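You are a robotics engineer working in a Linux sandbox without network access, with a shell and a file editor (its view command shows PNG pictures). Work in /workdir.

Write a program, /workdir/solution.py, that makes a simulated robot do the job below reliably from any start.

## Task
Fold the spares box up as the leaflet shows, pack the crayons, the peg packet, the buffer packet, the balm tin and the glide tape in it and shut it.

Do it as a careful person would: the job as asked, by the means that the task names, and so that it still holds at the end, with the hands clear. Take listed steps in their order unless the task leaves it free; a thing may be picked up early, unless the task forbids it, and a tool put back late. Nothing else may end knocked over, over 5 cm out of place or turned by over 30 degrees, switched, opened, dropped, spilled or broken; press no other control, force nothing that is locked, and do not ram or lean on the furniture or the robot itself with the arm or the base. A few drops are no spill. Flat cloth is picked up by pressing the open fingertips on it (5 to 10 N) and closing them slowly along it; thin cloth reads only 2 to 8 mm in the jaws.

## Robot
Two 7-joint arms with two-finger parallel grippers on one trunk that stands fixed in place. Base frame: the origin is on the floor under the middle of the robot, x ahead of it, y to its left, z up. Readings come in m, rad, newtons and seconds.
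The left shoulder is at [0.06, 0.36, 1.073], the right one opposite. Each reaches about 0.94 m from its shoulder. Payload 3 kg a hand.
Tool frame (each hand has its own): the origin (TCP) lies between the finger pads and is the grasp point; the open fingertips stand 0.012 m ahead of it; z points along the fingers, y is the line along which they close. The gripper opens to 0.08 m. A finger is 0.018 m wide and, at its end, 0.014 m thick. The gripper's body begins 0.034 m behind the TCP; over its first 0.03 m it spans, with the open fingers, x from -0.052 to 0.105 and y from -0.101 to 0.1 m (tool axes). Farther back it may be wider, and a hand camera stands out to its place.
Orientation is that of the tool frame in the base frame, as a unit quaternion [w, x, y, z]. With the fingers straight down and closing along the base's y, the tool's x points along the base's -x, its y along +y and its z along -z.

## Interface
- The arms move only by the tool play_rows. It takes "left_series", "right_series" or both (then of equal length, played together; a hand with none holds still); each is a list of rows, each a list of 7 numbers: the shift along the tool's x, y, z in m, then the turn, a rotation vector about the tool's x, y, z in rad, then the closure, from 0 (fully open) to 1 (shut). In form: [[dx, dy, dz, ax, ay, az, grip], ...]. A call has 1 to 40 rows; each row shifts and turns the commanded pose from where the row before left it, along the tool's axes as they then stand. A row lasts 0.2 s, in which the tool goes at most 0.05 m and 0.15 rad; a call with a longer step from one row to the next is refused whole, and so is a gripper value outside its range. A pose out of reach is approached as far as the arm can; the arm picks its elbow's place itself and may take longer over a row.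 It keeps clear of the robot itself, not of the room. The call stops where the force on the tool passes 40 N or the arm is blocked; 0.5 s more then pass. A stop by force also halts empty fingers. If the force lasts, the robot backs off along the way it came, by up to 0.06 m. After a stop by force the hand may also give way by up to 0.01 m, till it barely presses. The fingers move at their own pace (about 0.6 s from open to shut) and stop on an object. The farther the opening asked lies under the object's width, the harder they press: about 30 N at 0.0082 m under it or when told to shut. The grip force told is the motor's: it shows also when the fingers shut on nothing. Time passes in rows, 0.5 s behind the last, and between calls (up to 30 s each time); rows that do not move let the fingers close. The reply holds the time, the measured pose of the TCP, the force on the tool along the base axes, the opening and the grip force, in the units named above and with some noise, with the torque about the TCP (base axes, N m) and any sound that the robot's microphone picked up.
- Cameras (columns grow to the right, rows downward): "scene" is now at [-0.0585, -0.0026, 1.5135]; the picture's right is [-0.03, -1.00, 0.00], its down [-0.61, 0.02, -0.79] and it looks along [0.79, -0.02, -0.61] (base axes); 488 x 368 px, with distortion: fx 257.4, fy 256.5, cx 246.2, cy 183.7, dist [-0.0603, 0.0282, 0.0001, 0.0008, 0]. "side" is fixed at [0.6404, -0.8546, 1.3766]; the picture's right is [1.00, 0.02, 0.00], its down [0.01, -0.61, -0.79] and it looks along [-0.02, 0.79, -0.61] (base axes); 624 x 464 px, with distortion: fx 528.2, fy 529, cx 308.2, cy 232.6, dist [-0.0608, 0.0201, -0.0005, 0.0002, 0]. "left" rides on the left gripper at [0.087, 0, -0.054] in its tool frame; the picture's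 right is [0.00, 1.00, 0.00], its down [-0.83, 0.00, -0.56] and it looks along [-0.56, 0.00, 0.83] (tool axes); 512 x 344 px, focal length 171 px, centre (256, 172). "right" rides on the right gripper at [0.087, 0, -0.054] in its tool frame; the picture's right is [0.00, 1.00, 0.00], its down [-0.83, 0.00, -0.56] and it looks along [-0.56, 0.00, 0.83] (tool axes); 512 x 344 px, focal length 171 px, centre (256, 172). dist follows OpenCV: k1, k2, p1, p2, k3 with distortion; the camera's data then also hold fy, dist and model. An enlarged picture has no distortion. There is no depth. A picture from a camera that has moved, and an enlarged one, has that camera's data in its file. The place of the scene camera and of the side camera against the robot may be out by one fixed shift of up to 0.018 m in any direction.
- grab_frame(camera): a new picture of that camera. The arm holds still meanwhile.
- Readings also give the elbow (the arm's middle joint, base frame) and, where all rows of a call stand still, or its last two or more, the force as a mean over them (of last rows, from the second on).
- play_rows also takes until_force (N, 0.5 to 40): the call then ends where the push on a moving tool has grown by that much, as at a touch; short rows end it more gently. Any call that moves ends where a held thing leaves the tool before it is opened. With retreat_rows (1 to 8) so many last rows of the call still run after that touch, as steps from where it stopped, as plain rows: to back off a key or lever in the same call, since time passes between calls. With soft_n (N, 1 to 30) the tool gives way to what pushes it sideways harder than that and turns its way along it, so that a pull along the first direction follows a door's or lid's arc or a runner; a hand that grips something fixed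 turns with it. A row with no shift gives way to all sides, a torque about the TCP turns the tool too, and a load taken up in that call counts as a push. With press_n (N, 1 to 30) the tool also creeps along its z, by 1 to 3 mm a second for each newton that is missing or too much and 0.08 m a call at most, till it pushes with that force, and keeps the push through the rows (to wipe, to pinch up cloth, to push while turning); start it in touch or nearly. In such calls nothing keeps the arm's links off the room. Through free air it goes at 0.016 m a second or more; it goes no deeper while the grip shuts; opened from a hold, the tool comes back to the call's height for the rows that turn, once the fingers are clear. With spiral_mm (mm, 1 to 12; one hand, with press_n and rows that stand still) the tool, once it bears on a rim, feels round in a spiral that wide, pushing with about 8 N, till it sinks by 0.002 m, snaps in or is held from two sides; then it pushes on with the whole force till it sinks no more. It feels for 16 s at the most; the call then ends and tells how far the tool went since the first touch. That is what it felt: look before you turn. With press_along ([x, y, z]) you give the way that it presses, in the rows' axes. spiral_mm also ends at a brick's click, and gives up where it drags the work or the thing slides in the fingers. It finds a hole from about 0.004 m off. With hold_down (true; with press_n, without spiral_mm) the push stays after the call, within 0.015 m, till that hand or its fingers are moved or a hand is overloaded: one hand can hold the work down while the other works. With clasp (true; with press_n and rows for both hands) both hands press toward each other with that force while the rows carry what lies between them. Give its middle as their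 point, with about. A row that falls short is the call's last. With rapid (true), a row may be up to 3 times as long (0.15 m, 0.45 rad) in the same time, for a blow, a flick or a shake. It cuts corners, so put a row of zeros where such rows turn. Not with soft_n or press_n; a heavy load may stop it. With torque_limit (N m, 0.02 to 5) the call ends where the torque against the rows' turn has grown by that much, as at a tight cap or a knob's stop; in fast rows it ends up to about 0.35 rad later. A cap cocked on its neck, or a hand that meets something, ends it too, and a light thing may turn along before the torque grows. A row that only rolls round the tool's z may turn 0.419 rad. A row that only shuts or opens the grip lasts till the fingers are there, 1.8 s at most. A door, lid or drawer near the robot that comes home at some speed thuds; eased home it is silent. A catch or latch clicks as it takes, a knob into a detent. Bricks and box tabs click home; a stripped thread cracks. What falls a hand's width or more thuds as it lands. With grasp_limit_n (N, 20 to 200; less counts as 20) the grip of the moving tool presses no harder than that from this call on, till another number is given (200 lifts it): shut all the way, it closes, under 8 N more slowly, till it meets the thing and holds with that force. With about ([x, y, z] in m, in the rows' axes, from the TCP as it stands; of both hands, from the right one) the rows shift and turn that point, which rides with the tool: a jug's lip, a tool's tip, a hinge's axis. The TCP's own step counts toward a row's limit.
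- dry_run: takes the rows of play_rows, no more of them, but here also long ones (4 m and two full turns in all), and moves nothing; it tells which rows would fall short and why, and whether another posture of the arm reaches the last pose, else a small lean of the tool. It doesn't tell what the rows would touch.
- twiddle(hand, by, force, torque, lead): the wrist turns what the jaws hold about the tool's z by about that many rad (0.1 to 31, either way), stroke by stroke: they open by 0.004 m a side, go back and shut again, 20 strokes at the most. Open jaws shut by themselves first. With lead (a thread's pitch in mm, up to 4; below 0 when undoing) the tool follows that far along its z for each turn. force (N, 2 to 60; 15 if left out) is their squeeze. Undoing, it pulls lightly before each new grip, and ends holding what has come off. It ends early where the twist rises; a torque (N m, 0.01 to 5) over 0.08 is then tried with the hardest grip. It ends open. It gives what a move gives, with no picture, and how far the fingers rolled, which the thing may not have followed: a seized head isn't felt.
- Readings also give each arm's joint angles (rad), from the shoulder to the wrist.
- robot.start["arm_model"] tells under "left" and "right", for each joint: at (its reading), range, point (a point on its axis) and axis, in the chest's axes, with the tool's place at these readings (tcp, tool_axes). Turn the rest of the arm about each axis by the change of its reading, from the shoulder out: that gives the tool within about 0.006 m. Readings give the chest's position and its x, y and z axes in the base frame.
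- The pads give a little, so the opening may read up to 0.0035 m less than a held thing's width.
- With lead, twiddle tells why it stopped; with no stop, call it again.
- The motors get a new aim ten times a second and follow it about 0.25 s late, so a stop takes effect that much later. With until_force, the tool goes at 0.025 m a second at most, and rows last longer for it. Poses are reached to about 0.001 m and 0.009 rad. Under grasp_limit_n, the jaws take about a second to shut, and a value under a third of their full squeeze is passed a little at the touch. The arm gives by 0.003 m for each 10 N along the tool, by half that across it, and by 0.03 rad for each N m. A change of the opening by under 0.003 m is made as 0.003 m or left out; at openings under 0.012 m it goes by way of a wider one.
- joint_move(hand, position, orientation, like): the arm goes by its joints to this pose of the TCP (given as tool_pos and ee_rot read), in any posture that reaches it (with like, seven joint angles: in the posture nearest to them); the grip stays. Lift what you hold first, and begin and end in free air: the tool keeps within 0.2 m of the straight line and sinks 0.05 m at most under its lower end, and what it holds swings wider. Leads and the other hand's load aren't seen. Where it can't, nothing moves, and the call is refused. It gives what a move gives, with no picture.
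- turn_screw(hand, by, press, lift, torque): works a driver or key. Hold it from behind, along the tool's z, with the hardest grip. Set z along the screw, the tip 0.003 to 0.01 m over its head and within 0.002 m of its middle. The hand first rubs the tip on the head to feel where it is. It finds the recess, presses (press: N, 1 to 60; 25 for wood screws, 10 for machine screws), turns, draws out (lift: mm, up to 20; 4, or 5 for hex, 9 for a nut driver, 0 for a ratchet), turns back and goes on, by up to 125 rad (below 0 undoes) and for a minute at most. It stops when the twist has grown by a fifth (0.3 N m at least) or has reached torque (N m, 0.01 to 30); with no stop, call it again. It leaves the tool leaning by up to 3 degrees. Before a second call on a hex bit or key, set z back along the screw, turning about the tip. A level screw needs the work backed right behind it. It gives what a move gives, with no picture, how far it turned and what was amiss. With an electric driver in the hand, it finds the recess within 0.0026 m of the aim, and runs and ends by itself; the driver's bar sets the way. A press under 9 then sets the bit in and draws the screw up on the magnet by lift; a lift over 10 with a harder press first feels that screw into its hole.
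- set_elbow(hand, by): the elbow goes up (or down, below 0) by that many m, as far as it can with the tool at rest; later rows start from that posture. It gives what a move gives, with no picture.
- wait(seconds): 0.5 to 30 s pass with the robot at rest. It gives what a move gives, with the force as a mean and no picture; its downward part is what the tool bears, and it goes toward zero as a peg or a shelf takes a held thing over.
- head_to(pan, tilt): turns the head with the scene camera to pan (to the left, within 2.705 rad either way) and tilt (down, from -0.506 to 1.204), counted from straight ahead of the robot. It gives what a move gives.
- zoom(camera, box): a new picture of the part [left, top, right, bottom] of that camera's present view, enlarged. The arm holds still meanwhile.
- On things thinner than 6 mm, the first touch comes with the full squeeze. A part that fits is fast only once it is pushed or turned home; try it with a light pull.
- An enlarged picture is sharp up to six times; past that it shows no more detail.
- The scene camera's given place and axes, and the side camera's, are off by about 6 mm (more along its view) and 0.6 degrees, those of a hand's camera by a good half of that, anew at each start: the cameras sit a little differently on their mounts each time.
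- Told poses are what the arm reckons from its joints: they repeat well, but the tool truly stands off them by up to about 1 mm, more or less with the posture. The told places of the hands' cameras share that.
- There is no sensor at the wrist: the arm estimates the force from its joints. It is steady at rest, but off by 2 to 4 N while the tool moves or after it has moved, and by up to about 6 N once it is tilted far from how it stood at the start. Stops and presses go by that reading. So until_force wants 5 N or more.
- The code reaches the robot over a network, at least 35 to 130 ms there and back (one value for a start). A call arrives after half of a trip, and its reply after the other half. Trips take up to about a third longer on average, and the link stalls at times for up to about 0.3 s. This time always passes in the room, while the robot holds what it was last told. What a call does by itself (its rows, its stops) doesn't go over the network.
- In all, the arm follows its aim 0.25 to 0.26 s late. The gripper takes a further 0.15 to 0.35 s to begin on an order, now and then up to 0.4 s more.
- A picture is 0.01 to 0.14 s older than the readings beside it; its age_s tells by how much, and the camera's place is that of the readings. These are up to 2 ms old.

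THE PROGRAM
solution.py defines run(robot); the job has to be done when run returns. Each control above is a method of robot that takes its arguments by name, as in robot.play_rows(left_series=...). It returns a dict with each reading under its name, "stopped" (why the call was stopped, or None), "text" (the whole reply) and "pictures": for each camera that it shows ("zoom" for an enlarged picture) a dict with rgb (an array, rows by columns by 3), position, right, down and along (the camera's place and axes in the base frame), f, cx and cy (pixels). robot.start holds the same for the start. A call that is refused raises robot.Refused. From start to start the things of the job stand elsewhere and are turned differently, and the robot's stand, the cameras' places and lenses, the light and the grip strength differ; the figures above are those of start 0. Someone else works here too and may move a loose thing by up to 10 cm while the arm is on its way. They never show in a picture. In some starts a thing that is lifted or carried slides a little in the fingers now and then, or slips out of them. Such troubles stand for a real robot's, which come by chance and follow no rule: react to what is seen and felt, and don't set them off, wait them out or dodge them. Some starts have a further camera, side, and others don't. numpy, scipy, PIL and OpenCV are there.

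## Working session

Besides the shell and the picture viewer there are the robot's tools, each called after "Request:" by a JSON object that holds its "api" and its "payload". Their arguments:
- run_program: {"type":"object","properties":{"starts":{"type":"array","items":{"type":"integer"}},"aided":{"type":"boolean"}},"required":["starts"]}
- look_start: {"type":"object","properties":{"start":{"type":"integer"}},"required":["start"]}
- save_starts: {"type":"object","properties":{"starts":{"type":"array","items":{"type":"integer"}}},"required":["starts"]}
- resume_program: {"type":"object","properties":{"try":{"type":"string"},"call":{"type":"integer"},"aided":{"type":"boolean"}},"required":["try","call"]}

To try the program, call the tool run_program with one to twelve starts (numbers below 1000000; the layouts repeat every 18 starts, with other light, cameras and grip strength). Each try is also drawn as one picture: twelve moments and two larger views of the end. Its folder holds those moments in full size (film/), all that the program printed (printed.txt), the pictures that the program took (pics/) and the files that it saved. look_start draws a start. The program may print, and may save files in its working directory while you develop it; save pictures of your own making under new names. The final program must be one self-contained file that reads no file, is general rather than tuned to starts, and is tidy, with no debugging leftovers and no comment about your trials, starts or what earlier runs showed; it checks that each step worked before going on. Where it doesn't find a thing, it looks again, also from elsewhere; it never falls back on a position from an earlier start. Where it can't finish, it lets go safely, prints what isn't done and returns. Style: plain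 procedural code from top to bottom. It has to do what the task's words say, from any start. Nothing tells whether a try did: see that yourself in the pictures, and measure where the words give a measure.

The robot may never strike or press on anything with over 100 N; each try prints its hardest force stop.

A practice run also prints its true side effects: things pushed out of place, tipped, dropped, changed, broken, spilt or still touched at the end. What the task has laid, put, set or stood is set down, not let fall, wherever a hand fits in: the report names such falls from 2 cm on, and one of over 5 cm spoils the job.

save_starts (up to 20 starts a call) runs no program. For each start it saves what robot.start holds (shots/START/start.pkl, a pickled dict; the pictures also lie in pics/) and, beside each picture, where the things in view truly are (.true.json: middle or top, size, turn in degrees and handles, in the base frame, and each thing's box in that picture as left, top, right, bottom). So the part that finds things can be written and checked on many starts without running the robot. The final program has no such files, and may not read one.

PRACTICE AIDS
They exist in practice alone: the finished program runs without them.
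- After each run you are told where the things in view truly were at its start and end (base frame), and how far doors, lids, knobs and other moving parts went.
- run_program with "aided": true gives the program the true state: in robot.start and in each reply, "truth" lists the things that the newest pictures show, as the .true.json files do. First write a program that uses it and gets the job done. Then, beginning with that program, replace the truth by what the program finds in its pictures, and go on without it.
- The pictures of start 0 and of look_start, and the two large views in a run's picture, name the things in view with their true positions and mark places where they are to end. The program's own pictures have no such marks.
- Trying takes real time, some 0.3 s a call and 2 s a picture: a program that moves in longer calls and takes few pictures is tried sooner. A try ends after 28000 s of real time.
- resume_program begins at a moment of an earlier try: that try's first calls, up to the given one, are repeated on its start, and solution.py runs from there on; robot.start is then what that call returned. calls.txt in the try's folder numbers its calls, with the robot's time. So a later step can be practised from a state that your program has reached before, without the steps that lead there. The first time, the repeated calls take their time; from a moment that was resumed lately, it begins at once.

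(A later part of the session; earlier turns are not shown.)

```bash
cd /workdir; ./B final; cmp solution.py w/final_124.py && echo restored; for f in post post2 post3 post4 post5 seat1; do echo "--- $f"; head -c 900 w/$f.py; done; for s in 114 117 119; do ./N 113_start$s 280 305 140 | grep -E 'tab|SEE' | sed -e 's/q\[[^]]*\]//' | tail -12; done
```

```text
restored
--- post
import sys; sys.path.insert(0,'/workdir')
from kin import *
import importlib.util
src=''.join(open(f'/workdir/src/{f}.py').read() for f in ('a_head','b_move','c_see','d_fold','e_pack'))
S={}; exec(src,S)
W=S['world']; W.update(x=601,y=-120,yaw=0,table=740)
def sols(h,q,n=300,seed=0):
    rng=np.random.default_rng(seed); lo,hi=M[h]['range'].T; out=[]
    for i in range(n):
        qq,e=ik(h,q[:3]/1000,S['tool_axes'](q),rng.uniform(lo,hi),80)
        if e<1e-3: out.append(qq)
    return np.array(out)
def show(h,qq):
    p,R,J,P=fk(h,qq); lo,hi=M[h]['range'].T
    print(np.degrees(qq).round().astype(int),'elbow',(P[3]*1000).round(),'wrist',(P[5]*1000).round(),'room',np.degrees(np.minimum(qq-lo,hi-qq).min()).round())
if __name__=='__main__':
    for h in M: print(h,np.degrees(M[h]['range']).round().tolist())
    pose=lambda a,lean=(48,-10):S['bearing'](np.array([-96,30,1.5]),(-1,0),a,40.5,le--- post2
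from post import *
def track(h,poses,q0):
    out=[];q=q0
    for p in poses:
        q,e=ik(h,p[:3]/1000,S['tool_axes'](p),q,60)
        if e>1e-3: return None
        out.append(q)
    return out
def score(h,q):
    lo,hi=M[h]['range'].T; P=fk(h,q)[3]*1000; s=1 if h=='left' else -1
    return np.degrees(np.minimum(q-lo,hi-q).min()), np.hypot(P[3][0],P[3][1]) 
for what,h,cr,w,top in (('side','left',[-96,30,1.5],40.5,152),('side','right',[-96,-30,1.5],40.5,152),('wing','right',[-92,216,1.5],31,157),('wing','left',[-92,240,1.5],31,157)):
  s=1 if h=='left' else -1
  for lean in ((48,-10*s),(44,-25*s),(40,0)):
    pose=lambda a:S['bearing'](np.array(cr),(-1,0),a,w,lean,0)
    out=S['shifted'](pose(-25),x=-40)
    res=[]
    for q in (S['shifted'](out,z=900-out[2]),out,pose(top)):
        ss=sols(h,q,60)
        sc=[score(h,x) for x in ss]
        good=[(c[1],x) for c,x in zip(sc,ss) if c[0--- post3
from post import *
import warnings; warnings.simplefilter('ignore')
def track(h,poses,q0):
    out=[];q=q0
    for p in poses:
        q,e=ik(h,p[:3]/1000,S['tool_axes'](p),q,80)
        out.append((q,e))
    return out
for x in (595,630):
 W['x']=x
 for what,h,cr,w,top in (('side','left',[-96,30,1.5],40.5,152),('wing','right',[-92,216,1.5],31,157)):
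  s=1 if h=='left' else -1
  for lean,yaw in (((47,-12*s),0),((47,-12*s),20*s),((46,-20*s),0),((46,-20*s),15*s)):
    pose=lambda a:S['bearing'](np.array(cr),(-1,0),a,w,lean,yaw)
    out=S['shifted'](pose(-25),x=-40)
    ps=[S['shifted'](out,z=z-out[2]) for z in (900,860,820,780,740)]+[out]+[pose(a) for a in np.linspace(-25,top,8)]
    t=track(h,ps,np.radians([30,40,25,130,-135,45,-180]))
    print(x,what,lean,yaw,*[f"{np.degrees(t[i][0]).round().astype(int)}" for i in (0,5,-1)],'err',round(1000*max(e for _,e in t),1),'elbow',(fk(h,t[-1][0])--- post4
from post import *
import warnings; warnings.simplefilter('ignore')
def track(h,poses,q0):
    out=[];q=q0
    for p in poses:
        q,e=ik(h,p[:3]/1000,S['tool_axes'](p),q,80)
        out.append((q,e))
    return out
for x in (595,630):
 W['x']=x
 for what,h,cr,w,top in (('side','right',[-96,-20,1.5],40.5,152),('wing','left',[-92,230,1.5],31,157)):
  s=1 if h=='left' else -1
  for lean,yaw in (((48,0),0),((48,6*s),0),((48,0),10*s),((45,0),0),((48,-6*s),0)):
    pose=lambda a:S['bearing'](np.array(cr),(-1,0),a,w,lean,yaw)
    out=S['shifted'](pose(-25),x=-40)
    ps=[S['shifted'](out,z=z-out[2]) for z in (880,860,820,780,740)]+[out]+[pose(a) for a in np.linspace(-25,top,8)]
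    t=track(h,ps,np.radians([20,25,15,150,-135,45,-180]))
    print(x,what,lean,yaw,*[f"{np.degrees(t[i][0]).round().astype(int)}" for i in (0,5,-1)],'err',round(1000*max(e for _,e in t),1),'elbow',(fk(h,t[-1][0])[3--- post5
from post import *
import warnings; warnings.simplefilter('ignore')
def track(h,poses,q0):
    out=[];q=q0
    for p in poses:
        q,e=ik(h,p[:3]/1000,S['tool_axes'](p),q,80); out.append((q,e))
    return out
for x in (568,573,578):
    W.update(x=x,yaw=2)
    for lean in ((47,-7),(45,-4)):
        pose=lambda a:S['bearing'](np.array([-92,256,1.5]),(-1,0),a,31,lean,0)
        out=S['shifted'](pose(-25),x=-40)
        ps=[S['shifted'](out,z=z-out[2]) for z in (900,860,820,780,740)]+[out]+[pose(a) for a in np.linspace(-25,150,8)]
        t=track('left',ps,np.array(S['ELBOW_AHEAD']))
        print(x,lean,out[:3].round(),*[f"{np.degrees(t[i][0]).round().astype(int)}" for i in (0,5,-1)],'err',round(1000*max(e for _,e in t),1))
--- seat1
arm.update({h:measured(h) for h in HANDS}); D['n']=357
go('right',astride(12,0,9.5,0),*[astride(12,0,9.5,15)]*4,until_force=40)
if force('left')[2]<10: go('left',shifted(arm['left'],z=-6,opening=80),step=2)
seat_tabs()
SEE #281 True 605/622 0s [577 -61 2.3] err[1.5 -1.4 0.1] sN=90 sF=88 eNf=87 eFf=87 eNb=86 eFb=87 wF=22 in=55
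.#282 walk_tabs>nudge R z12.7 w27.8  F [-1 2 13] [1 4 2] h2=97.8 tab -58.10/4.30
.#283 walk_tabs>nudge R z12.3 w24.5  F [-1 2 13] [1 5 1] h2=96.4 tab -61.66/3.72
.#284 walk_tabs>nudge R z12.8 w22.7  F [-1 1 13] [1 6 2] h2=90.8 tab -63.59/3.66
.#285 walk_tabs>nudge R z13.3 w20.1  F [-1 2 14] [-1 0 4] h2=82.3 tab -66.05/3.56
.#286 walk_tabs>nudge R z13.5 w17.3  F [-3 0 15] [0 -1 5] h2=76.0 tab -69.45/3.44
.#287 walk_tabs>nudge R z14.0 w14.7  F [-3 2 14] [-1 -0 4] h2=72.0 tab -72.44/3.36
.#288 walk_tabs>nudge R z13.6 w9.3  F [-2 2 16] [-1 -5 5] h2=70.9 tab -80.17/2.93
.#291 roll_front_wall>seat_tabs R z12.6 w9.3  F [0 -0 -1] [0 -2 3] h2=79.1 tab -80.19/2.02
.#292 roll_front_wall>seat_tabs R z12.6 w9.3  F [0 -1 -2] [-4 -1 13] h2=79.2 tab -80.19/2.01
.#293 roll_front_wall>seat_tabs R z12.6 w9.3  F [0 -1 -2] [-6 -4 17] h2=79.5 tab -80.18/1.97
!#294 roll_front_wall>seat_tabs R z12.4 w9.3  F [-0 -0 -1] [-7 -2 22] h2=80.4 tab -80.25/1.87 heard: click, click
SEE #303 True 629/685 1s [573.5 -120.5 2.6] err[0.5 -1.3 0.1] sN=89 sF=90 eNf=90 eFf=90 eNb=86 eFb=87 h1=90(+4) h2=80 h3=99 wF=22 in=52
.#283 walk_tabs>nudge R z12.6 w27.4  F [-1 2 16] [1 -1 4] h2=98.2 tab -58.26/4.13
.#284 walk_tabs>nudge R z12.6 w24.7  F [-1 2 16] [3 1 2] h2=96.7 tab -61.23/3.73
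.#285 walk_tabs>nudge R z12.8 w22.3  F [-1 2 16] [2 4 2] h2=90.8 tab -63.59/3.66
.#286 walk_tabs>nudge R z13.5 w16.6  F [-0 2 15] [2 -4 5] h2=75.1 tab -70.19/3.43
.#287 walk_tabs>nudge R z13.7 w9.1  F [-0 2 15] [0 -5 3] h2=70.4 tab -80.18/2.98
!#290 roll_front_wall>seat_tabs R z12.4 w9.4  F [1 2 -1] [0 -1 3] h2=79.4 tab -80.18/1.99 heard: click, click
SEE #299 True 665/707 1s [572.3 -119.8 2.4] err[0.2 -0.6 0 ] sN=91 sF=91 eNf=90 eFf=90 eNb=86(-3) eFb=86(-3) h1=90(+3) h2=79 h3=100 wF=21 in
```

```bash
cd /workdir && cmp solution.py w/final_124.py && echo identical && python3 -m py_compile solution.py && wc -l solution.py && grep -nE "open\(|truth|pickle|imwrite|\.save\(|np\.load|import " solution.py; echo ---; grep -nEi "start [0-9]|trial|earlier run|debug|TODO" solution.py; echo ---; sed -n 1,40p solution.py
```

```text
identical
1543 solution.py
7:import cv2
8:import numpy as np
9:from scipy.ndimage import map_coordinates
10:from scipy.optimize import least_squares, minimize
11:from scipy.spatial.transform import Rotation
---
---
"""Fold the spares box up, pack the five things in it and shut it.

Lengths are in mm, angles in degrees. A pose is [x, y, z, lean in x, lean in y, yaw, opening].
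Box points are (X, Y, height over the table) from the middle of its floor: X away from the robot,
Y toward the lid. Folded card springs back, so each crease is bent well past its final angle.
"""
import cv2
import numpy as np
from scipy.ndimage import map_coordinates
from scipy.optimize import least_squares, minimize
from scipy.spatial.transform import Rotation

HANDS = ('left', 'right')
OTHER = {'left': 'right', 'right': 'left'}
SIDE = {'left': 1, 'right': -1}
PARK = {'left': [450, 350, 1000, 0, 0, 0, 0], 'right': [450, -420, 1000, 0, 0, 0, 0]}
WORKPLACE = (680, -100, 740)  # the part of the table top round which the blank is searched for
ELBOW_AHEAD = [0.35, 0, 0.26, 2.7, -2.35, 0.5, -3.3]  # joint angles (rad) for reaching under the table's edge
SKEW = 2  # the box is worked on slightly askew, so that none of its edges can catch along the table's edge
CLEAR_VIEW = (505, 290)  # columns and rows of a hand's picture; the gripper's body fills the rows below
MOUNT = {name: [f'{name} {k}' for k in ('dx', 'dy', 'dz', 'rx', 'ry', 'rz')] for name in (*HANDS, 'scene')}


def across(*half):
    """The outline that is made of these corners and their mirror images."""
    return [*half, *[(-x, y) for x, y in half[::-1]]]


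# The flat blank. Name: the panel that it hangs on, and its outline, which begins with the crease.
PANELS = {
    'floor': (None, across((96.3, -86.5), (96.3, 86.5))),
    'front wall': ('floor', [(-97.3, -86.5), (97.3, -86.5), (97.3, -137.7), (-97.3, -137.7)]),
    'wall top': ('front wall', [(-93.6, -137.7), (93.6, -137.7), (93.3, -144.5), (-93.3, -144.5)]),
    'inner wall': ('wall top', [(-93.3, -144.5), (93.3, -144.5), (90.3, -192.8), (-90.3, -192.8)]),
    'back wall': ('floor', [(-96, 86.5), (96, 86.5), (96, 137.6), (-96, 137.6)]),
    'lid': ('back wall', [(-92.3, 137.6), (92.3, 137.6), (92.3, 300.5), (-92.3, 300.5)]),
    'flap': ('lid', [(-87, 300.5), (87, 300.5), (75, 344.2), (-75, 344.2)]),
}
for end, s in (('near', -1), ('far', 1)):
    PANELS[f'{end} side'] = ('floor', [(s * x, y) for x, y in ((96.3, -83), (96.3, 83), (146.8, 83), (146.8, -83))])
```

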